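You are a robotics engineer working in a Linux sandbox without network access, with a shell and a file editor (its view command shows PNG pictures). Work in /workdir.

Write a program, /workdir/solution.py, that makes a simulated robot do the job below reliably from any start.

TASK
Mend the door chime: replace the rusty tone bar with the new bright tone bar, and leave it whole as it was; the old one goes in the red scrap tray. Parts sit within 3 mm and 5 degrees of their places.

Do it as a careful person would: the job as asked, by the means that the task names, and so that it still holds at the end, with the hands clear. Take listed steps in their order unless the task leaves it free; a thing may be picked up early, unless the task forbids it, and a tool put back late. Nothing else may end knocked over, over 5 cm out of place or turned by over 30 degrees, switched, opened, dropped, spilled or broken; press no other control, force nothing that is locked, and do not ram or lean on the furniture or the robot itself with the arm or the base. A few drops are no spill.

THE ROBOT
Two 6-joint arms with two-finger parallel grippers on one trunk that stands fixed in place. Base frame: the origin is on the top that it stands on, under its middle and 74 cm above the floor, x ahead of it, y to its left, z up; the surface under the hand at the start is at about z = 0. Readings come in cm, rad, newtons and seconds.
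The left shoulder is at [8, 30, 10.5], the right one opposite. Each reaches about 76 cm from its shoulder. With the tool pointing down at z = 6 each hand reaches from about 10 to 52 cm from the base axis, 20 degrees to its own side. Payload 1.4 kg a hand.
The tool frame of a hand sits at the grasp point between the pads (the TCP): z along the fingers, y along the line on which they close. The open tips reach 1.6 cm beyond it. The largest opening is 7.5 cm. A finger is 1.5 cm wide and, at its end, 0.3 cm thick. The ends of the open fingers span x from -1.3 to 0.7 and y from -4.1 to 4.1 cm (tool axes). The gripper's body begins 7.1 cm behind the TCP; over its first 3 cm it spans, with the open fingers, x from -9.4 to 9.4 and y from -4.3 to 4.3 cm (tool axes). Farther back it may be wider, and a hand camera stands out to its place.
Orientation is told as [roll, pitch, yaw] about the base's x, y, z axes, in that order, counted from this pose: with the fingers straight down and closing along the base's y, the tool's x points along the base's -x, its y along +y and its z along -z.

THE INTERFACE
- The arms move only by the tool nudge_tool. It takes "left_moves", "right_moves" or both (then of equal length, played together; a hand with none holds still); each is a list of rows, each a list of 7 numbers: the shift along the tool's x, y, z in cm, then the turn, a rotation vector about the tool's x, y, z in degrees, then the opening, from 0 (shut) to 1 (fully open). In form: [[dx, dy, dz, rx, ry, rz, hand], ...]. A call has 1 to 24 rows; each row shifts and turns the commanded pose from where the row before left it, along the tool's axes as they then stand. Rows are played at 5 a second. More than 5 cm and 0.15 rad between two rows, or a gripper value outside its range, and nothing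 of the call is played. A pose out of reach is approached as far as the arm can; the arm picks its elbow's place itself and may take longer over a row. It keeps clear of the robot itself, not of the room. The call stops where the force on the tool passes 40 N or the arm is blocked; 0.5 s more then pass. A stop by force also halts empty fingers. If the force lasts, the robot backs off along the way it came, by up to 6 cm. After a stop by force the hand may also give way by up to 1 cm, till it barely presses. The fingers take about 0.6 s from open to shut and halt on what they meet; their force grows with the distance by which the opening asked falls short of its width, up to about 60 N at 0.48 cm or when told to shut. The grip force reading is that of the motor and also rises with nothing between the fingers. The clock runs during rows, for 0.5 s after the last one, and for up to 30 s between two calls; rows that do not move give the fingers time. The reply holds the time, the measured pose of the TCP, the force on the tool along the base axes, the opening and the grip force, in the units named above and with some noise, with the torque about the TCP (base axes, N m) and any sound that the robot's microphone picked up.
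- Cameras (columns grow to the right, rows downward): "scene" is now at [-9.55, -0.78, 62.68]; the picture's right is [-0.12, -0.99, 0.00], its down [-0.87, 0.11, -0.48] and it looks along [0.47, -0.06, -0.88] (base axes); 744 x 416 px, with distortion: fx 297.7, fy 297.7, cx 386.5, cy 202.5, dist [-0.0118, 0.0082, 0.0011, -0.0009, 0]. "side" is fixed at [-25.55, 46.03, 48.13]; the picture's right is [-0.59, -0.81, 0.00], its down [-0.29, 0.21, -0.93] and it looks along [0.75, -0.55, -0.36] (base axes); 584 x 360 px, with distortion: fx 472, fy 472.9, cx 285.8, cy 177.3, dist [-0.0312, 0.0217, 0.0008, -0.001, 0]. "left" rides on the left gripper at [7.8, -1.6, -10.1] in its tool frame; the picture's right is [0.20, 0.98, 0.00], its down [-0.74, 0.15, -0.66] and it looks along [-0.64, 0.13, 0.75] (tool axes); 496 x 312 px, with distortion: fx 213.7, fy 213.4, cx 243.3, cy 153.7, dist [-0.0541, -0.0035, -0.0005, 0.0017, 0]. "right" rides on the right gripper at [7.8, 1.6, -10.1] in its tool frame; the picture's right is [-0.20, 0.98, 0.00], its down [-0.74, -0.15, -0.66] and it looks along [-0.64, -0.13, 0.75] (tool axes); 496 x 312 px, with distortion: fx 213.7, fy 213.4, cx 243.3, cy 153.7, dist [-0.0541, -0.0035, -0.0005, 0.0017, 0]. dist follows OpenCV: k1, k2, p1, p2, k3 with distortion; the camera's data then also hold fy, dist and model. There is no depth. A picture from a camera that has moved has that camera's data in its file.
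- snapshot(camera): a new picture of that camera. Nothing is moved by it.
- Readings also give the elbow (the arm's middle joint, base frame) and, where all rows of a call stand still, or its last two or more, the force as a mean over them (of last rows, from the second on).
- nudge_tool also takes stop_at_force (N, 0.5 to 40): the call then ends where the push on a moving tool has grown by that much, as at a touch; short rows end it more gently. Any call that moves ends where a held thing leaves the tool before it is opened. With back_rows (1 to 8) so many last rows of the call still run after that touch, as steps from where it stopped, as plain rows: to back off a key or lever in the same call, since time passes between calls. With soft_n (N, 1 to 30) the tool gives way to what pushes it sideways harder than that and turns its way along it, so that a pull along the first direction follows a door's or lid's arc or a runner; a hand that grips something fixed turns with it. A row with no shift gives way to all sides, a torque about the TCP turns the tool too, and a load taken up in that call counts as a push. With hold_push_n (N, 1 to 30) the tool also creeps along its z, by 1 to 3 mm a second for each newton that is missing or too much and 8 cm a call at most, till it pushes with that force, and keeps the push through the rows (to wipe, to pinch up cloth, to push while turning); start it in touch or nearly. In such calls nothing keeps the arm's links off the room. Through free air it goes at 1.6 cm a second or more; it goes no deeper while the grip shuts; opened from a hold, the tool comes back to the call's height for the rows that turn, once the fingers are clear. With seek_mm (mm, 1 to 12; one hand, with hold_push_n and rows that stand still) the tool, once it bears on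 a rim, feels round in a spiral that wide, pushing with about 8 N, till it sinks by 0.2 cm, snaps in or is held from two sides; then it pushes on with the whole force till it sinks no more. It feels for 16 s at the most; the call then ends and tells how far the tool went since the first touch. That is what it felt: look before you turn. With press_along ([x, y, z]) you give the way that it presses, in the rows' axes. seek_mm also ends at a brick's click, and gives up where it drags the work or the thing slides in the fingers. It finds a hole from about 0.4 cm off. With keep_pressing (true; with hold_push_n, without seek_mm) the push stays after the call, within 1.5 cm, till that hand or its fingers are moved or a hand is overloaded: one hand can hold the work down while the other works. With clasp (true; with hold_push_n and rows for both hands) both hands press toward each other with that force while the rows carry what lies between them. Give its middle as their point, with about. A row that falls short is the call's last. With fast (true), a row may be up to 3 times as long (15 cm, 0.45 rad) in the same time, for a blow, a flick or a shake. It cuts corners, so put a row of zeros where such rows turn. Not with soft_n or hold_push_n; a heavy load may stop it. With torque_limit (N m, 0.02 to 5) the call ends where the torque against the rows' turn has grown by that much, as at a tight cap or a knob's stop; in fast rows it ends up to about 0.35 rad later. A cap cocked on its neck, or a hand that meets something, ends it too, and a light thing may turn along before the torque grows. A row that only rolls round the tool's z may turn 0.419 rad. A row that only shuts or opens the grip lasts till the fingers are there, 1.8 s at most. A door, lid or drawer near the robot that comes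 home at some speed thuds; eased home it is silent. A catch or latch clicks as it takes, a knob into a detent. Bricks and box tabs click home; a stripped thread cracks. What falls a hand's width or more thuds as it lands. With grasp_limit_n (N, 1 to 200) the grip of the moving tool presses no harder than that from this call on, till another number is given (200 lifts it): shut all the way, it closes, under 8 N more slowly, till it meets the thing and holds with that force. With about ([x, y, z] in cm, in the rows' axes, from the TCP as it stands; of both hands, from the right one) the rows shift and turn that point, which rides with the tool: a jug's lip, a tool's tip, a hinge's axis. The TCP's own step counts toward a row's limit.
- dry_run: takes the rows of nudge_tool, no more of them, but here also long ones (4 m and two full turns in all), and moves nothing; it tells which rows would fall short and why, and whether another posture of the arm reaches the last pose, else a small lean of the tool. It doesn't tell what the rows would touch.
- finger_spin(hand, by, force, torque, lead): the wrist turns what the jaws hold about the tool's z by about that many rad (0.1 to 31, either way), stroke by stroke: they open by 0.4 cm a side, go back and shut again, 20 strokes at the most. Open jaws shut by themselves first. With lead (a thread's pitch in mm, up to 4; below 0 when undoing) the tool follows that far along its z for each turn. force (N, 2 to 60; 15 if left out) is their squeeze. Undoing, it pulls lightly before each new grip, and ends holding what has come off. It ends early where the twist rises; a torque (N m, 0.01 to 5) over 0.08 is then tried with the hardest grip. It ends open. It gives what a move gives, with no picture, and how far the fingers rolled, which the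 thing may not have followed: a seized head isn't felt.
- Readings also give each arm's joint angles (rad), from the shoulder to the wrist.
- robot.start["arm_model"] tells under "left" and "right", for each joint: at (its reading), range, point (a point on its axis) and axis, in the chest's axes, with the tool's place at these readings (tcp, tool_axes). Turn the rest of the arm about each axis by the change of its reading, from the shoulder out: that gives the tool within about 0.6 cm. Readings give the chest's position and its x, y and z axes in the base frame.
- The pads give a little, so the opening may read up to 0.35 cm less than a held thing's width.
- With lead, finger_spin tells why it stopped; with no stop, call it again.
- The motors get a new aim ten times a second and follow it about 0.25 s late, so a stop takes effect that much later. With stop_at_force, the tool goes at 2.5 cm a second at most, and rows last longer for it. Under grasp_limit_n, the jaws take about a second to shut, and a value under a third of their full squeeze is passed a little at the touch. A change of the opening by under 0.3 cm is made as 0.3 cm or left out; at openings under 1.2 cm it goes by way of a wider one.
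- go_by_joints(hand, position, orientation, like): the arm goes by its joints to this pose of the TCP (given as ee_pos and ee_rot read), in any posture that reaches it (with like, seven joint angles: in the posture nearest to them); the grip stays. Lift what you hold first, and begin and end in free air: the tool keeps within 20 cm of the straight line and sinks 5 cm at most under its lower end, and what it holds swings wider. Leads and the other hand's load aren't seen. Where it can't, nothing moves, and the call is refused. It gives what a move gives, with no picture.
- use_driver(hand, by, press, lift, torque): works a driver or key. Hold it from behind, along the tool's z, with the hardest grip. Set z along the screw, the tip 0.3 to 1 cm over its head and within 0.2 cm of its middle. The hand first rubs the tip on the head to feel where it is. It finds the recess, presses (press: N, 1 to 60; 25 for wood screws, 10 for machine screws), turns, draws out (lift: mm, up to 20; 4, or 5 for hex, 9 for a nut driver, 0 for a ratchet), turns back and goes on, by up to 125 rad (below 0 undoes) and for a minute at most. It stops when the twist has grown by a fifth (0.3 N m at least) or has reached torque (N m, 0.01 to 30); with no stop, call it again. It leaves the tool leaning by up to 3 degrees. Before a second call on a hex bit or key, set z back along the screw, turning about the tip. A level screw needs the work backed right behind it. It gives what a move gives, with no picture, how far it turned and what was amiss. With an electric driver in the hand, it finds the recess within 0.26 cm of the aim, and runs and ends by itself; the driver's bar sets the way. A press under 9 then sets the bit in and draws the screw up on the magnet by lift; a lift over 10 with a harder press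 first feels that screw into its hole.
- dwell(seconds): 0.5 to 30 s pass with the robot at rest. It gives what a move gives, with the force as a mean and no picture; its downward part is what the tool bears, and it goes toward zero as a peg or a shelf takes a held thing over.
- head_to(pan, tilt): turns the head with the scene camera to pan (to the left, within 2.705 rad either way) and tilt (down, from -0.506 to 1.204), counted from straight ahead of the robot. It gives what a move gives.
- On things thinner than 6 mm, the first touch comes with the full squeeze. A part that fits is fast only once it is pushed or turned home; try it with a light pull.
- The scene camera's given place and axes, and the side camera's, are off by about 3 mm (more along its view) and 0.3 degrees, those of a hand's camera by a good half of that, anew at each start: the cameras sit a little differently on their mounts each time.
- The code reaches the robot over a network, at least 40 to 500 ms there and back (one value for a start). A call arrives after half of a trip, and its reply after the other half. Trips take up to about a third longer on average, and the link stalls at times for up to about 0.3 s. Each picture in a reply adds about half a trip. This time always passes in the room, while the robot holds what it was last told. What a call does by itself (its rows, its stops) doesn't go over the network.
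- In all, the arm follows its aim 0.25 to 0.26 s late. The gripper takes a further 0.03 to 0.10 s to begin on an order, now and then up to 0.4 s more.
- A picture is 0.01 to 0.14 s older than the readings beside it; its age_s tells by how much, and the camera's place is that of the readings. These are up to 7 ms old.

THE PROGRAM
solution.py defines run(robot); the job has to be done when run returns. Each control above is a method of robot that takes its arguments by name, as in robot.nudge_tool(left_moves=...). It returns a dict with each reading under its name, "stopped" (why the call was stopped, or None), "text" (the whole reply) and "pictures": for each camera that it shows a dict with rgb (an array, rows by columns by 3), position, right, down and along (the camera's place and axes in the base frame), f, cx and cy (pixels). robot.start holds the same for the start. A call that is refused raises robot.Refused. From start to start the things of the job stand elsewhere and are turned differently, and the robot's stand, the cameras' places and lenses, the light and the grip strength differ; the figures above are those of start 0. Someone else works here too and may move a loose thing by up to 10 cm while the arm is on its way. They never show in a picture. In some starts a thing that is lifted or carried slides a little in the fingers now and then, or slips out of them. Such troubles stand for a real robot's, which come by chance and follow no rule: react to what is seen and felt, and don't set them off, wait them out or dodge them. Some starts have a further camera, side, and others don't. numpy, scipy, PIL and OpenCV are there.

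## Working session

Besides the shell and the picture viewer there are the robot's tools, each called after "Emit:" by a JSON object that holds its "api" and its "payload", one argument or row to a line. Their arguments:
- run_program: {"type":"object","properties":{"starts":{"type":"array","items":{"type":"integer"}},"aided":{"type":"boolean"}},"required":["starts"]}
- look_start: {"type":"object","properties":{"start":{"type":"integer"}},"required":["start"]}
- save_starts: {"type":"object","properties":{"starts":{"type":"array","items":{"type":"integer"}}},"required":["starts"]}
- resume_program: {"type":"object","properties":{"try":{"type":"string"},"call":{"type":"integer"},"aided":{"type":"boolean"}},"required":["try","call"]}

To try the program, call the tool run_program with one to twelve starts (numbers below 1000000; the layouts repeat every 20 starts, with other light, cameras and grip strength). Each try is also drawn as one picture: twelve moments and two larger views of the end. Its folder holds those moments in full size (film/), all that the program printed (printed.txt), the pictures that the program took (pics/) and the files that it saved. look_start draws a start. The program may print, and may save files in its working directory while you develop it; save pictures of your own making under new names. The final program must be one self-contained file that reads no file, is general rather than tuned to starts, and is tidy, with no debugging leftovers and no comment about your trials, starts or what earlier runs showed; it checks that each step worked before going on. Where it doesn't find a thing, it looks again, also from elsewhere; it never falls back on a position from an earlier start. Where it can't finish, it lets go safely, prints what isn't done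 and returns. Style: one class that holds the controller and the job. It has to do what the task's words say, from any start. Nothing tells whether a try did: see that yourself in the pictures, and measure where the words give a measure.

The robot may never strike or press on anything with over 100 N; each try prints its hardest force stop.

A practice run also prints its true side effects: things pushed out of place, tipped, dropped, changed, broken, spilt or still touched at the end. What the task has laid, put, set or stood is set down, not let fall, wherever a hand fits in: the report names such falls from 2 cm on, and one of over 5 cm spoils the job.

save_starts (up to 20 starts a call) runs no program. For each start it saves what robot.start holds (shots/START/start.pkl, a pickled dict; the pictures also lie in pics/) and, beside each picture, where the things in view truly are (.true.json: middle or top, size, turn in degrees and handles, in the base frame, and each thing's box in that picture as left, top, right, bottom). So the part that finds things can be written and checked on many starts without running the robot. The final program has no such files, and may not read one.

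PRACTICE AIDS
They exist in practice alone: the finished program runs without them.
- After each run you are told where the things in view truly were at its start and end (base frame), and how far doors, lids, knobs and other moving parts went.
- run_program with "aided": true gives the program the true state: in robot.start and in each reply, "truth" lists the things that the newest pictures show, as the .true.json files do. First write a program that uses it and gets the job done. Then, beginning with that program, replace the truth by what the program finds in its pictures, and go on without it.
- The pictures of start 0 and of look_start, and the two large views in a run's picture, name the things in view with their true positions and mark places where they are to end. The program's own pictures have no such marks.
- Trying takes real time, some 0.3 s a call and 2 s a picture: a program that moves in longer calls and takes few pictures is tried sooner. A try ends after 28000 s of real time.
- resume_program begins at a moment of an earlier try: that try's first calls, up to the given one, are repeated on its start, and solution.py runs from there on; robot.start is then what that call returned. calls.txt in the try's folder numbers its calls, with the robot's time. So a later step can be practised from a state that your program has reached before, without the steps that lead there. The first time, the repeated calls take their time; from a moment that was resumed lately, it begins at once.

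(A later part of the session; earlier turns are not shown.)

Emit:
{"api": "run_program", "payload": {
  "starts": [101,122,143,168,192,205]
}}

```text
start 101: the program ran to its end; ended at 301 s after 264 calls; force stops 0; side effects: none; picture: runs/036_start101/film.png
truly, at the start (base frame, cm): bright tone bar middle [31.9, -38.5, 2.2], turned -90.0 degrees; chime cover middle [34.4, -13.0, 4.8], turned -90.0 degrees; red scrap tray top [32.4, 13.0, 1.5], turned -90.0 degrees; chime test plate middle [34.4, -13.0, 3.1], turned -90.0 degrees; chime repair board middle [38.4, -13.0, 1.0], turned -90.0 degrees; red scrap tray middle [32.4, 13.0, 2.7], turned -90.0 degrees; door chime leaflet middle [62.9, -10.8, 13.3], turned -92.0 degrees; orange crew t-shirt middle [44.1, -61.1, 4.6], its own corners (two of the hem, then the upper outer ends) [[48.4, -51.3, 0.2], [46.5, -54.5, 0.2], [40.1, -51.5, 3.1], [41.5, -51.6, 0.4]], the middle of its top edge [42.0, -67.0, 7.9], 12% lying open
truly, at the end (base frame, cm): bright tone bar middle [30.4, -13.0, 3.8], turned -90.0 degrees; chime cover middle [34.4, -13.0, 4.8], turned -90.0 degrees; rusty tone bar middle [32.3, 12.8, 1.8], turned -89.0 degrees; red scrap tray top [32.4, 13.0, 1.5], turned -90.0 degrees; orange crew t-shirt middle [44.1, -61.1, 4.6], its own corners (two of the hem, then the upper outer ends) [[48.4, -51.3, 0.2], [46.5, -54.5, 0.2], [40.1, -51.5, 3.1], [41.5, -51.6, 0.4]], the middle of its top edge [42.0, -67.0, 7.9], 12% lying open; red scrap tray middle [32.4, 13.0, 2.7], turned -90.0 degrees; chime test plate middle [34.4, -13.0, 3.1], turned -90.0 degrees; chime repair board middle [38.4, -13.0, 1.0], turned -90.0 degrees
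The chime is mended.

start 122: the program ran to its end; ended at 434 s after 355 calls; force stops 0; side effects: none; picture: runs/036_start122/film.png
truly, at the start (base frame, cm): bright tone bar middle [31.9, -43.5, 2.2], turned -90.0 degrees; chime cover middle [34.4, -18.0, 4.8], turned -90.0 degrees; red scrap tray top [32.4, 8.0, 1.5], turned -90.0 degrees; chime test plate middle [34.4, -18.0, 3.1], turned -90.0 degrees; chime repair board middle [38.4, -18.0, 1.0], turned -90.0 degrees; red scrap tray middle [32.4, 8.0, 2.7], turned -90.0 degrees; door chime leaflet middle [62.3, -18.0, 13.3], turned -90.0 degrees; orange crew t-shirt middle [44.1, -66.1, 4.6], its own corners (two of the hem, then the upper outer ends) [[48.4, -56.3, 0.2], [46.5, -59.5, 0.2], [40.1, -56.5, 3.1], [41.5, -56.6, 0.4]], the middle of its top edge [42.0, -72.0, 7.9], 12% lying open; load center board middle [40.0, -18.0, -24.1], turned -90.0 degrees
truly, at the end (base frame, cm): brass tone bar middle [38.4, -18.0, 3.8], turned -90.0 degrees; bright tone bar middle [30.5, -18.1, 3.8], turned -90.0 degrees; rubber keeper middle [38.4, -14.0, 4.7], turned -90.0 degrees; rubber keeper middle [38.4, -22.0, 4.7], turned -90.0 degrees; rubber keeper middle [30.4, -22.1, 4.7], turned -83.0 degrees; chime cover middle [34.4, -18.1, 4.8], turned -90.0 degrees; rusty tone bar middle [32.5, 7.4, 1.8], turned -90.0 degrees; red scrap tray top [32.4, 8.0, 1.5], turned -90.0 degrees; chime test plate middle [34.4, -18.1, 3.1], turned -90.0 degrees; orange crew t-shirt middle [44.1, -66.1, 4.6], its own corners (two of the hem, then the upper outer ends) [[48.4, -56.3, 0.2], [46.5, -59.5, 0.2], [40.1, -56.5, 3.1], [41.5, -56.6, 0.4]], the middle of its top edge [42.0, -72.0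, 7.9], 12% lying open; chime repair board middle [38.4, -18.0, 1.0], turned -90.0 degrees; red scrap tray middle [32.4, 8.0, 2.7], turned -90.0 degrees; door chime leaflet middle [62.3, -18.0, 13.3], turned -90.0 degrees
The rusty bar slipped out of the fingers.
The cover slipped out of the fingers.
The chime is mended.

start 143: the program ran to its end; ended at 376 s after 285 calls; force stops 0; side effects: none; picture: runs/036_start143/film.png
truly, at the start (base frame, cm): bright tone bar middle [36.9, -38.5, 2.2], turned -90.0 degrees; chime cover middle [39.4, -13.0, 4.8], turned -90.0 degrees; red scrap tray top [37.4, 13.0, 1.5], turned -90.0 degrees; chime test plate middle [39.4, -13.0, 3.1], turned -90.0 degrees; red scrap tray middle [37.4, 13.0, 2.7], turned -90.0 degrees; chime repair board middle [43.4, -13.0, 1.0], turned -90.0 degrees; door chime leaflet middle [68.6, -12.3, 13.3], turned -90.0 degrees; orange crew t-shirt middle [49.1, -61.1, 4.6], its own corners (two of the hem, then the upper outer ends) [[53.4, -51.3, 0.2], [51.5, -54.5, 0.2], [45.1, -51.5, 3.1], [46.5, -51.6, 0.4]], the middle of its top edge [47.0, -67.0, 7.9], 12% lying open
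truly, at the end (base frame, cm): brass tone bar middle [43.4, -13.0, 3.8], turned -90.0 degrees; bright tone bar middle [35.4, -13.0, 3.8], turned -90.0 degrees; rubber keeper middle [43.4, -9.0, 4.7], turned -90.0 degrees; rubber keeper middle [43.4, -17.0, 4.7], turned -90.0 degrees; rubber keeper middle [35.4, -17.0, 4.7], turned -90.0 degrees; chime cover middle [39.4, -13.0, 4.8], turned -90.0 degrees; rusty tone bar middle [37.5, 12.7, 1.8], turned -90.0 degrees; red scrap tray top [37.4, 13.0, 1.5], turned -90.0 degrees; orange crew t-shirt middle [49.1, -61.1, 4.6], its own corners (two of the hem, then the upper outer ends) [[53.4, -51.3, 0.2], [51.5, -54.5, 0.2], [45.1, -51.5, 3.1], [46.5, -51.6, 0.4]], the middle of its top edge [47.0, -67.0, 7.9], 12% lying open; red scrap tray middle [37.4, 13.0, 2.7], turned -90.0 degrees; chime test plate middle [39.4, -13.0, 3.1], turned -90.0 degrees; chime repair board middle [43.4, -13.0, 1.0], turned -90.0 degrees
The chime is mended.

start 168: the program ran to its end; ended at 417 s after 303 calls; force stops 0; side effects: none; picture: runs/036_start168/film.png
truly, at the start (base frame, cm): bright tone bar middle [36.9, -28.5, 2.2], turned -90.0 degrees; chime cover middle [39.4, -3.0, 4.8], turned -90.0 degrees; red scrap tray top [37.4, 23.0, 1.5], turned -90.0 degrees; red scrap tray middle [37.4, 23.0, 2.7], turned -90.0 degrees; orange crew t-shirt middle [49.1, -51.1, 4.6], its own corners (two of the hem, then the upper outer ends) [[53.4, -41.3, 0.2], [51.5, -44.5, 0.2], [45.1, -41.5, 3.1], [46.5, -41.6, 0.4]], the middle of its top edge [47.0, -57.0, 7.9], 12% lying open; chime test plate middle [39.4, -3.0, 3.1], turned -90.0 degrees; chime repair board middle [43.4, -3.0, 1.0], turned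 -90.0 degrees; door chime leaflet middle [67.7, -1.0, 13.3], turned -89.0 degrees
truly, at the end (base frame, cm): bright tone bar middle [35.4, -2.9, 3.8], turned -90.0 degrees; rubber keeper middle [35.4, 1.0, 4.7], turned -92.0 degrees; chime cover middle [39.4, -3.0, 4.8], turned -90.0 degrees; rusty tone bar middle [37.4, 23.3, 1.8], turned -90.0 degrees; red scrap tray top [37.4, 23.0, 1.5], turned -90.0 degrees; orange crew t-shirt middle [49.1, -51.1, 4.6], its own corners (two of the hem, then the upper outer ends) [[53.4, -41.3, 0.2], [51.5, -44.5, 0.2], [45.1, -41.5, 3.1], [46.5, -41.6, 0.4]], the middle of its top edge [47.0, -57.0, 7.9], 12% lying open; red scrap tray middle [37.4, 23.0, 2.7], turned -90.0 degrees; chime test plate middle [39.4, -3.0, 3.1], turned -90.0 degrees; chime repair board middle [43.4, -3.0, 1.0], turned -90.0 degrees
The chime is mended.

start 192: the program ran to its end; ended at 492 s after 318 calls; force stops 0; side effects: none; picture: runs/036_start192/film.png
truly, at the start (base frame, cm): bright tone bar middle [36.9, -33.5, 2.2], turned -90.0 degrees; chime cover middle [39.4, -8.0, 4.8], turned -90.0 degrees; red scrap tray top [37.4, 18.0, 1.5], turned -90.0 degrees; red scrap tray middle [37.4, 18.0, 2.7], turned -90.0 degrees; chime test plate middle [39.4, -8.0, 3.1], turned -90.0 degrees; chime repair board middle [43.4, -8.0, 1.0], turned -90.0 degrees; orange crew t-shirt middle [49.1, -56.1, 4.6], its own corners (two of the hem, then the upper outer ends) [[53.4, -46.3, 0.2], [51.5, -49.5, 0.2], [45.1, -46.5, 3.1], [46.5, -46.6, 0.4]], the middle of its top edge [47.0, -62.0, 7.9], 12% lying open; door chime leaflet middle [67.3, -8.0, 13.3], turned -90.0 degrees
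truly, at the end (base frame, cm): brass tone bar middle [43.4, -8.0, 3.8], turned -90.0 degrees; bright tone bar middle [35.5, -7.9, 3.8], turned -90.0 degrees; rubber keeper middle [43.4, -4.0, 4.7], turned -90.0 degrees; rubber keeper middle [43.4, -12.0, 4.7], turned -90.0 degrees; rubber keeper middle [35.4, -4.0, 4.7], turned -91.0 degrees; chime cover middle [39.4, -8.0, 4.8], turned -90.0 degrees; rusty tone bar middle [37.5, 18.3, 1.8], turned -90.0 degrees; red scrap tray top [37.4, 18.0, 1.5], turned -90.0 degrees; orange crew t-shirt middle [49.1, -56.1, 4.6], its own corners (two of the hem, then the upper outer ends) [[53.4, -46.3, 0.2], [51.5, -49.5, 0.2], [45.1, -46.5, 3.1], [46.5, -46.6, 0.4]], the middle of its top edge [47.0, -62.0, 7.9], 12% lying open; red scrap tray middle [37.4, 18.0, 2.7], turned -90.0 degrees; chime test plate middle [39.4, -8.0, 3.1], turned -90.0 degrees; chime repair board middle [43.4, -8.0, 1.0], turned -90.0 degrees
The chime is mended.

start 205: the program ran to its end; ended at 423 s after 305 calls; force stops 0; side effects: none; picture: runs/036_start205/film.png
truly, at the start (base frame, cm): bright tone bar middle [31.9, -38.5, 2.2], turned -90.0 degrees; chime cover middle [34.4, -13.0, 4.8], turned -90.0 degrees; red scrap tray top [32.4, 13.0, 1.5], turned -90.0 degrees; chime test plate middle [34.4, -13.0, 3.1], turned -90.0 degrees; chime repair board middle [38.4, -13.0, 1.0], turned -90.0 degrees; red scrap tray middle [32.4, 13.0, 2.7], turned -90.0 degrees; door chime leaflet middle [63.4, -10.2, 13.3], turned -89.0 degrees; orange crew t-shirt middle [44.1, -61.1, 4.6], its own corners (two of the hem, then the upper outer ends) [[48.4, -51.3, 0.2], [46.5, -54.5, 0.2], [40.1, -51.5, 3.1],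 [41.5, -51.6, 0.4]], the middle of its top edge [42.0, -67.0, 7.9], 12% lying open; load center board middle [40.0, -13.0, -24.1], turned -90.0 degrees
truly, at the end (base frame, cm): brass tone bar middle [38.4, -13.0, 3.8], turned -90.0 degrees; bright tone bar middle [30.3, -13.0, 3.8], turned -90.0 degrees; rubber keeper middle [38.4, -9.0, 4.7], turned -90.0 degrees; rubber keeper middle [38.4, -17.0, 4.7], turned -90.0 degrees; rubber keeper middle [30.4, -17.0, 4.7], turned -90.0 degrees; chime cover middle [34.4, -13.0, 4.8], turned -90.0 degrees; rusty tone bar middle [32.2, 12.6, 1.8], turned -90.0 degrees; red scrap tray top [32.4, 13.0, 1.5], turned -90.0 degrees; orange crew t-shirt middle [44.1, -61.1, 4.6], its own corners (two of the hem, then the upper outer ends) [[48.4, -51.3, 0.2], [46.5, -54.5, 0.2], [40.1, -51.5, 3.1], [41.5, -51.6, 0.4]], the middle of its top edge [42.0, -67.0, 7.9], 12% lying open; red scrap tray middle [32.4, 13.0, 2.7], turned -90.0 degrees; chime test plate middle [34.4, -13.0, 3.1], turned -90.0 degrees; chime repair board middle [38.4, -13.0, 1.0], turned -90.0 degrees
The cover slipped out of the fingers.
The chime is mended.
```

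View /workdir/runs/036_start122/film.png

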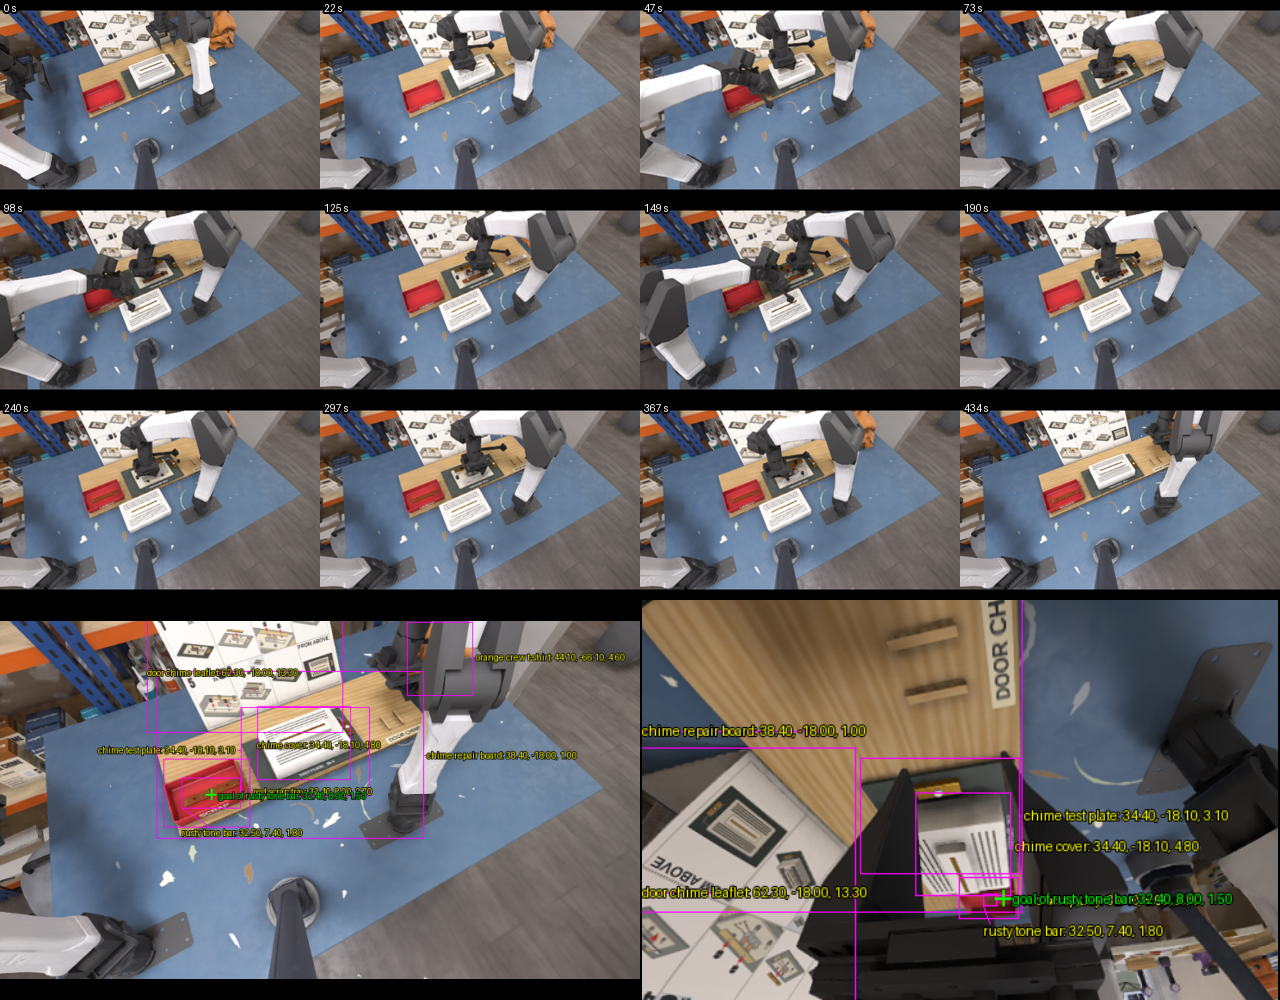

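Emit:
{"api": "run_program", "payload": {
  "starts": [227,254,269,296,311,339]
}}

```text
start 227: the program ran to its end; ended at 292 s after 264 calls; force stops 0; side effects: none; picture: runs/037_start227/film.png
truly, at the start (base frame, cm): bright tone bar middle [31.9, -43.5, 2.2], turned -90.0 degrees; chime cover middle [34.4, -18.0, 4.8], turned -90.0 degrees; red scrap tray top [32.4, 8.0, 1.5], turned -90.0 degrees; chime test plate middle [34.4, -18.0, 3.1], turned -90.0 degrees; chime repair board middle [38.4, -18.0, 1.0], turned -90.0 degrees; red scrap tray middle [32.4, 8.0, 2.7], turned -90.0 degrees; door chime leaflet middle [63.4, -18.8, 13.3], turned -90.0 degrees; orange crew t-shirt middle [44.1, -66.1, 4.6], its own corners (two of the hem, then the upper outer ends) [[48.4, -56.3, 0.2], [46.5, -59.5, 0.2], [40.1, -56.5, 3.1], [41.5, -56.6, 0.4]], the middle of its top edge [42.0, -72.0, 7.9], 12% lying open
truly, at the end (base frame, cm): brass tone bar middle [38.4, -18.0, 3.8], turned -90.0 degrees; bright tone bar middle [30.5, -17.9, 3.8], turned -90.0 degrees; rubber keeper middle [38.4, -14.0, 4.7], turned -90.0 degrees; rubber keeper middle [38.4, -22.0, 4.7], turned -90.0 degrees; rubber keeper middle [30.4, -22.0, 4.7], turned -89.0 degrees; chime cover middle [34.4, -18.0, 4.8], turned -90.0 degrees; rusty tone bar middle [32.4, 7.7, 1.8], turned -90.0 degrees; red scrap tray top [32.4, 8.0, 1.5], turned -90.0 degrees; chime test plate middle [34.4, -18.0, 3.1], turned -90.0 degrees; orange crew t-shirt middle [44.1, -66.1, 4.6], its own corners (two of the hem, then the upper outer ends) [[48.4, -56.3, 0.2], [46.5, -59.5, 0.2], [40.1, -56.5, 3.1], [41.5, -56.6, 0.4]], the middle of its top edge [42.0, -72.0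, 7.9], 12% lying open; chime repair board middle [38.4, -18.0, 1.0], turned -90.0 degrees; red scrap tray middle [32.4, 8.0, 2.7], turned -90.0 degrees; door chime leaflet middle [63.4, -18.8, 13.3], turned -90.0 degrees
The chime is mended.

start 254: the program ran to its end; ended at 350 s after 244 calls; force stops 0; side effects: none; picture: runs/037_start254/film.png
truly, at the start (base frame, cm): bright tone bar middle [36.9, -33.5, 2.2], turned -90.0 degrees; chime cover middle [39.4, -8.0, 4.8], turned -90.0 degrees; red scrap tray top [37.4, 18.0, 1.5], turned -90.0 degrees; red scrap tray middle [37.4, 18.0, 2.7], turned -90.0 degrees; chime test plate middle [39.4, -8.0, 3.1], turned -90.0 degrees; chime repair board middle [43.4, -8.0, 1.0], turned -90.0 degrees; orange crew t-shirt middle [49.1, -56.1, 4.6], its own corners (two of the hem, then the upper outer ends) [[53.4, -46.3, 0.2], [51.5, -49.5, 0.2], [45.1, -46.5, 3.1], [46.5, -46.6, 0.4]], the middle of its top edge [47.0, -62.0, 7.9], 12% lying open; door chime leaflet middle [67.3, -8.0, 13.3], turned -90.0 degrees
truly, at the end (base frame, cm): brass tone bar middle [43.4, -8.0, 3.8], turned -90.0 degrees; bright tone bar middle [35.4, -7.9, 3.8], turned -90.0 degrees; rubber keeper middle [43.4, -4.0, 4.7], turned -90.0 degrees; rubber keeper middle [35.4, -4.0, 4.7], turned -90.0 degrees; chime cover middle [39.4, -8.0, 4.8], turned -90.0 degrees; rusty tone bar middle [37.1, 18.4, 1.8], turned -91.0 degrees; red scrap tray top [37.4, 18.0, 1.5], turned -90.0 degrees; orange crew t-shirt middle [49.1, -56.1, 4.6], its own corners (two of the hem, then the upper outer ends) [[53.4, -46.3, 0.2], [51.5, -49.5, 0.2], [45.1, -46.5, 3.1], [46.5, -46.6, 0.4]], the middle of its top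 edge [47.0, -62.0, 7.9], 12% lying open; red scrap tray middle [37.4, 18.0, 2.7], turned -90.0 degrees; chime test plate middle [39.4, -8.0, 3.1], turned -90.0 degrees; chime repair board middle [43.4, -8.0, 1.0], turned -90.0 degrees
The chime is mended.

start 269: the program ran to its end; ended at 326 s after 299 calls; force stops 0; side effects: none; picture: runs/037_start269/film.png
truly, at the start (base frame, cm): bright tone bar middle [31.9, -38.5, 2.2], turned -90.0 degrees; chime cover middle [34.4, -13.0, 4.8], turned -90.0 degrees; red scrap tray top [32.4, 13.0, 1.5], turned -90.0 degrees; chime test plate middle [34.4, -13.0, 3.1], turned -90.0 degrees; chime repair board middle [38.4, -13.0, 1.0], turned -90.0 degrees; red scrap tray middle [32.4, 13.0, 2.7], turned -90.0 degrees; door chime leaflet middle [63.0, -11.0, 13.3], turned -89.0 degrees; orange crew t-shirt middle [44.1, -61.1, 4.6], its own corners (two of the hem, then the upper outer ends) [[48.4, -51.3, 0.2], [46.5, -54.5, 0.2], [40.1, -51.5, 3.1], [41.5, -51.6, 0.4]], the middle of its top edge [42.0, -67.0, 7.9], 12% lying open
truly, at the end (base frame, cm): brass tone bar middle [38.4, -13.0, 3.8], turned -90.0 degrees; bright tone bar middle [30.4, -13.0, 3.8], turned -89.0 degrees; rubber keeper middle [38.4, -9.0, 4.7], turned -90.0 degrees; rubber keeper middle [38.4, -17.0, 4.7], turned -90.0 degrees; rubber keeper middle [30.4, -17.0, 4.7], turned -92.0 degrees; chime cover middle [34.4, -13.0, 4.8], turned -90.0 degrees; rusty tone bar middle [32.5, 13.0, 1.8], turned -90.0 degrees; red scrap tray top [32.4, 13.0, 1.5], turned -90.0 degrees; orange crew t-shirt middle [44.1, -61.1, 4.6], its own corners (two of the hem, then the upper outer ends) [[48.4, -51.3, 0.2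], [46.5, -54.5, 0.2], [40.1, -51.5, 3.1], [41.5, -51.6, 0.4]], the middle of its top edge [42.0, -67.0, 7.9], 12% lying open; red scrap tray middle [32.4, 13.0, 2.7], turned -90.0 degrees; chime test plate middle [34.4, -13.0, 3.1], turned -90.0 degrees; chime repair board middle [38.4, -13.0, 1.0], turned -90.0 degrees
The chime is mended.

start 296: the program ran to its end; ended at 348 s after 304 calls; force stops 0; side effects: none; picture: runs/037_start296/film.png
truly, at the start (base frame, cm): bright tone bar middle [31.9, -38.5, 2.2], turned -90.0 degrees; chime cover middle [34.4, -13.0, 4.8], turned -90.0 degrees; red scrap tray top [32.4, 13.0, 1.5], turned -90.0 degrees; chime test plate middle [34.4, -13.0, 3.1], turned -90.0 degrees; chime repair board middle [38.4, -13.0, 1.0], turned -90.0 degrees; red scrap tray middle [32.4, 13.0, 2.7], turned -90.0 degrees; door chime leaflet middle [62.3, -13.0, 13.3], turned -90.0 degrees; orange crew t-shirt middle [44.1, -61.1, 4.6], its own corners (two of the hem, then the upper outer ends) [[48.4, -51.3, 0.2], [46.5, -54.5, 0.2], [40.1, -51.5, 3.1], [41.5, -51.6, 0.4]], the middle of its top edge [42.0, -67.0, 7.9], 12% lying open
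truly, at the end (base frame, cm): brass tone bar middle [38.4, -13.0, 3.8], turned -90.0 degrees; bright tone bar middle [30.5, -13.0, 3.8], turned -90.0 degrees; rubber keeper middle [38.4, -9.0, 4.7], turned -90.0 degrees; rubber keeper middle [38.4, -17.0, 4.7], turned -90.0 degrees; rubber keeper middle [30.4, -17.0, 4.7], turned -90.0 degrees; chime cover middle [34.4, -13.0, 4.8], turned -90.0 degrees; rusty tone bar middle [32.5, 12.6, 1.8], turned -90.0 degrees; red scrap tray top [32.4, 13.0, 1.5], turned -90.0 degrees; orange crew t-shirt middle [44.1, -61.1, 4.6], its own corners (two of the hem, then the upper outer ends) [[48.4, -51.3, 0.2], [46.5, -54.5, 0.2], [40.1, -51.5, 3.1], [41.5, -51.6, 0.4]], the middle of its top edge [42.0, -67.0, 7.9], 12% lying open; red scrap tray middle [32.4, 13.0, 2.7], turned -90.0 degrees; chime test plate middle [34.4, -13.0, 3.1], turned -90.0 degrees; chime repair board middle [38.4, -13.0, 1.0], turned -90.0 degrees; door chime leaflet middle [62.3, -13.0, 13.3], turned -90.0 degrees
The rusty bar slipped out of the fingers.
The chime is mended.

start 311: the program ran to its end; ended at 292 s after 263 calls; force stops 0; side effects: none; picture: runs/037_start311/film.png
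truly, at the start (base frame, cm): bright tone bar middle [31.9, -43.5, 2.2], turned -90.0 degrees; chime cover middle [34.4, -18.0, 4.8], turned -90.0 degrees; red scrap tray top [32.4, 8.0, 1.5], turned -90.0 degrees; chime test plate middle [34.4, -18.0, 3.1], turned -90.0 degrees; chime repair board middle [38.4, -18.0, 1.0], turned -90.0 degrees; red scrap tray middle [32.4, 8.0, 2.7], turned -90.0 degrees; door chime leaflet middle [62.7, -16.0, 13.3], turned -89.0 degrees; orange crew t-shirt middle [44.1, -66.1, 4.6], its own corners (two of the hem, then the upper outer ends) [[48.4, -56.3, 0.2], [46.5, -59.5, 0.2], [40.1, -56.5, 3.1], [41.5, -56.6, 0.4]], the middle of its top edge [42.0, -72.0, 7.9], 12% lying open
truly, at the end (base frame, cm): bright tone bar middle [30.4, -17.9, 3.8], turned -89.0 degrees; chime cover middle [34.4, -18.0, 4.8], turned -90.0 degrees; rusty tone bar middle [32.4, 7.8, 1.8], turned -90.0 degrees; red scrap tray top [32.4, 8.0, 1.5], turned -90.0 degrees; chime test plate middle [34.4, -18.0, 3.1], turned -90.0 degrees; orange crew t-shirt middle [44.1, -66.1, 4.6], its own corners (two of the hem, then the upper outer ends) [[48.4, -56.3, 0.2], [46.5, -59.5, 0.2], [40.1, -56.5, 3.1], [41.5, -56.6, 0.4]], the middle of its top edge [42.0, -72.0, 7.9], 12% lying open; chime repair board middle [38.4, -18.0, 1.0], turned -90.0 degrees; red scrap tray middle [32.4, 8.0, 2.7], turned -90.0 degrees; door chime leaflet middle [62.7, -16.0, 13.3], turned -89.0 degrees
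The chime is mended.

start 339: the program ran to its end; ended at 340 s after 302 calls; force stops 0; side effects: none; picture: runs/037_start339/film.png
truly, at the start (base frame, cm): bright tone bar middle [31.9, -38.5, 2.2], turned -90.0 degrees; chime cover middle [34.4, -13.0, 4.8], turned -90.0 degrees; red scrap tray top [32.4, 13.0, 1.5], turned -90.0 degrees; chime test plate middle [34.4, -13.0, 3.1], turned -90.0 degrees; chime repair board middle [38.4, -13.0, 1.0], turned -90.0 degrees; red scrap tray middle [32.4, 13.0, 2.7], turned -90.0 degrees; door chime leaflet middle [62.3, -13.0, 13.3], turned -90.0 degrees; orange crew t-shirt middle [44.1, -61.1, 4.6], its own corners (two of the hem, then the upper outer ends) [[48.4, -51.3, 0.2], [46.5, -54.5, 0.2], [40.1, -51.5, 3.1], [41.5, -51.6, 0.4]], the middle of its top edge [42.0, -67.0, 7.9], 12% lying open
truly, at the end (base frame, cm): brass tone bar middle [38.4, -13.0, 3.8], turned -90.0 degrees; bright tone bar middle [30.4, -13.0, 3.8], turned -90.0 degrees; rubber keeper middle [38.4, -9.0, 4.7], turned -90.0 degrees; rubber keeper middle [30.4, -9.0, 4.7], turned -88.0 degrees; rubber keeper middle [30.4, -17.0, 4.7], turned -90.0 degrees; chime cover middle [34.4, -13.0, 4.8], turned -90.0 degrees; rusty tone bar middle [32.4, 12.8, 1.8], turned -90.0 degrees; red scrap tray top [32.4, 13.0, 1.5], turned -90.0 degrees; orange crew t-shirt middle [44.1, -61.1, 4.6], its own corners (two of the hem, then the upper outer ends) [[48.4, -51.3, 0.2], [46.5, -54.5, 0.2], [40.1, -51.5, 3.1], [41.5, -51.6, 0.4]], the middle of its top edge [42.0, -67.0, 7.9], 12% lying open; red scrap tray middle [32.4, 13.0, 2.7], turned -90.0 degrees; chime test plate middle [34.4, -13.0, 3.1], turned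 -90.0 degrees; chime repair board middle [38.4, -13.0, 1.0], turned -90.0 degrees; door chime leaflet middle [62.3, -13.0, 13.3], turned -90.0 degrees
The chime is mended.
```

```bash
cd /workdir && ls -l --time-style=full-iso solution.py && wc -l solution.py && python3 -m py_compile solution.py && echo compiled && grep -nE "^class |^def |^import |^from " solution.py; echo "--- file access / truth / debug:"; grep -nE "open\(|np\.load|pickle|imread|imwrite|truth|\.save\(|inject|hook" solution.py; echo "--- latest runs:"; ls -ld --time-style=full-iso runs/* | tail -14; echo "--- copies of the program in the latest runs:"; md5sum solution.py; for d in $(ls -dt runs/* | head -12); do ls $d | tr '\n' ' '; echo; [ -f $d/solution.py ] && md5sum $d/solution.py; done
```

```text
-rw-r--r-- 1 agent agent 79994 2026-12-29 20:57:01.315899967 +0000 solution.py
1518 solution.py
compiled
6:from itertools import product
7:from operator import itemgetter
8:from types import SimpleNamespace as Record
10:import cv2
11:import numpy as np
12:from numpy.linalg import inv, norm
13:from scipy.optimize import linprog
14:from scipy.spatial.transform import Rotation
21:def pose(position=(0, 0, 0), axes=None):
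29:def flat_pose(position=(0, 0, 0), yaw=0.0):
33:def yaw_of(T):
38:def lean_of(T):
43:def roll_of(T):
48:def raised(T, height):
52:def apply(T, points):
56:def twist(x):
61:def untwist(T):
65:def gap(A, B, lever=10):
70:def between(A, B, share):
77:def crossing(eyes, points):
84:def spread(shifts, degrees):
96:def block(half_x, half_y, z, colour, at=(0, 0), top=1.0, foot=0.0, shiny=False):
106:def post(radius, z, colour, at=(0, 0), top=1.0, foot=0.0, shiny=False):
113:def shifted(body, by):
117:def corners(solid):
181:def fingers(width):
185:def hand_points(width):
191:def hand_pose(tip, yaw, tilt, lean=0):
198:def top_level(scene, points, grow=0.0):
211:def in_work_area(board, points):
216:def at_rest(plan, scene, T):
226:def rolled(plan, T, roll):
232:def keeper_pose(middle, bearing, lean):
237:def keeper_poses(middle, count):
243:def make_view(picture):
253:def project(view, points):
264:def rays(view, pixels):
271:def sample(image, pixels):
277:def in_sight(view, pixels, border=3):
284:def mask_hand(view, mount, width):
293:def cast(scene, sights):
315:def segment(a, b, gap, weight):
324:def outline(solid, eye, gap):
353:def edge_pixels(view, T, points, directions):
361:def visible_edges(view, body, T, others, gap_px=7):
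383:def contrast(edges, change):
388:def edge_offsets(view, edges, T, reach):
409:def refine(view, edges_at, T0, pivot, cov, x=None, reaches=(6, 4, 2.5, 1.5, 1.5)):
434:def fit(view, body, T0, pivot, cov, others=(), count=1200):
460:def finger_edges(width):
468:def colour_gain(view, scene):
479:def likeness(colours, model, tint_spread=0.2):
487:def colour_share(view, colour, points, scene):
498:def open_end(view, T):
511:def grid(middle, radius, cell):
516:def peaks(score, places, apart, count=4):
525:def sweep(view, plan, scene, middle, radius):
544:def slate_lit(view):
550:def dark_spots(view, board, scene, middle, radius):
578:def forward(model, chest, joints):
591:def inverse(model, chest, goal, joints, spare):
609:def error_map(model, chest, joints):
623:class ChimeRepair:
1517:def run(robot):
--- file access / truth / debug:
--- latest runs:
drwxr-xr-x 4 agent agent 4096 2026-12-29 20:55:20.511822181 +0000 runs/035_start40
drwxr-xr-x 4 agent agent 4096 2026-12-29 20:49:44.815809912 +0000 runs/035_start48
drwxr-xr-x 4 agent agent 4096 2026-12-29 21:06:26.883846536 +0000 runs/036_start101
drwxr-xr-x 4 agent agent 4096 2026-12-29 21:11:09.767856876 +0000 runs/036_start122
drwxr-xr-x 4 agent agent 4096 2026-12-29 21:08:58.159852066 +0000 runs/036_start143
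drwxr-xr-x 4 agent agent 4096 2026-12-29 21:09:16.271852727 +0000 runs/036_start168
drwxr-xr-x 4 agent agent 4096 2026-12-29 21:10:16.011854911 +0000 runs/036_start192
drwxr-xr-x 4 agent agent 4096 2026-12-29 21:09:44.635853764 +0000 runs/036_start205
drwxr-xr-x 4 agent agent 4096 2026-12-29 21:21:10.431878829 +0000 runs/037_start227
drwxr-xr-x 4 agent agent 4096 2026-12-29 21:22:12.671881104 +0000 runs/037_start254
drwxr-xr-x 4 agent agent 4096 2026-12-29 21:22:04.907880821 +0000 runs/037_start269
drwxr-xr-x 4 agent agent 4096 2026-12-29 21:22:53.115882582 +0000 runs/037_start296
drwxr-xr-x 4 agent agent 4096 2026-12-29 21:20:38.891877677 +0000 runs/037_start311
drwxr-xr-x 4 agent agent 4096 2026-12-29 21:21:59.771880633 +0000 runs/037_start339
--- copies of the program in the latest runs:
4f748dac27d1d7821a811ab9cdd01d15  solution.py
calls.txt film film.png pics printed.txt solution.py 
4f748dac27d1d7821a811ab9cdd01d15  runs/037_start296/solution.py
calls.txt film film.png pics printed.txt solution.py 
4f748dac27d1d7821a811ab9cdd01d15  runs/037_start254/solution.py
calls.txt film film.png pics printed.txt solution.py 
4f748dac27d1d7821a811ab9cdd01d15  runs/037_start269/solution.py
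calls.txt film film.png pics printed.txt solution.py 
4f748dac27d1d7821a811ab9cdd01d15  runs/037_start339/solution.py
calls.txt film film.png pics printed.txt solution.py 
4f748dac27d1d7821a811ab9cdd01d15  runs/037_start227/solution.py
calls.txt film film.png pics printed.txt solution.py 
4f748dac27d1d7821a811ab9cdd01d15  runs/037_start311/solution.py
calls.txt film film.png pics printed.txt solution.py 
4f748dac27d1d7821a811ab9cdd01d15  runs/036_start122/solution.py
calls.txt film film.png pics printed.txt solution.py 
4f748dac27d1d7821a811ab9cdd01d15  runs/036_start192/solution.py
calls.txt film film.png pics printed.txt solution.py 
4f748dac27d1d7821a811ab9cdd01d15  runs/036_start205/solution.py
calls.txt film film.png pics printed.txt solution.py 
4f748dac27d1d7821a811ab9cdd01d15  runs/036_start168/solution.py
calls.txt film film.png pics printed.txt solution.py 
4f748dac27d1d7821a811ab9cdd01d15  runs/036_start143/solution.py
calls.txt film film.png pics printed.txt solution.py 
4f748dac27d1d7821a811ab9cdd01d15  runs/036_start101/solution.py
```

```bash
cd /workdir && for d in $(ls -dt runs/* | head -12 | sort); do echo "== $d"; tail -n 12 $d/printed.txt; done
```

```text
== runs/036_start101
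The chime is mended.
== runs/036_start122
The rusty bar slipped out of the fingers.
The cover slipped out of the fingers.
The chime is mended.
== runs/036_start143
The chime is mended.
== runs/036_start168
The chime is mended.
== runs/036_start192
The chime is mended.
== runs/036_start205
The cover slipped out of the fingers.
The chime is mended.
== runs/037_start227
The chime is mended.
== runs/037_start254
The chime is mended.
== runs/037_start269
The chime is mended.
== runs/037_start296
The rusty bar slipped out of the fingers.
The chime is mended.
== runs/037_start311
The chime is mended.
== runs/037_start339
The chime is mended.
```

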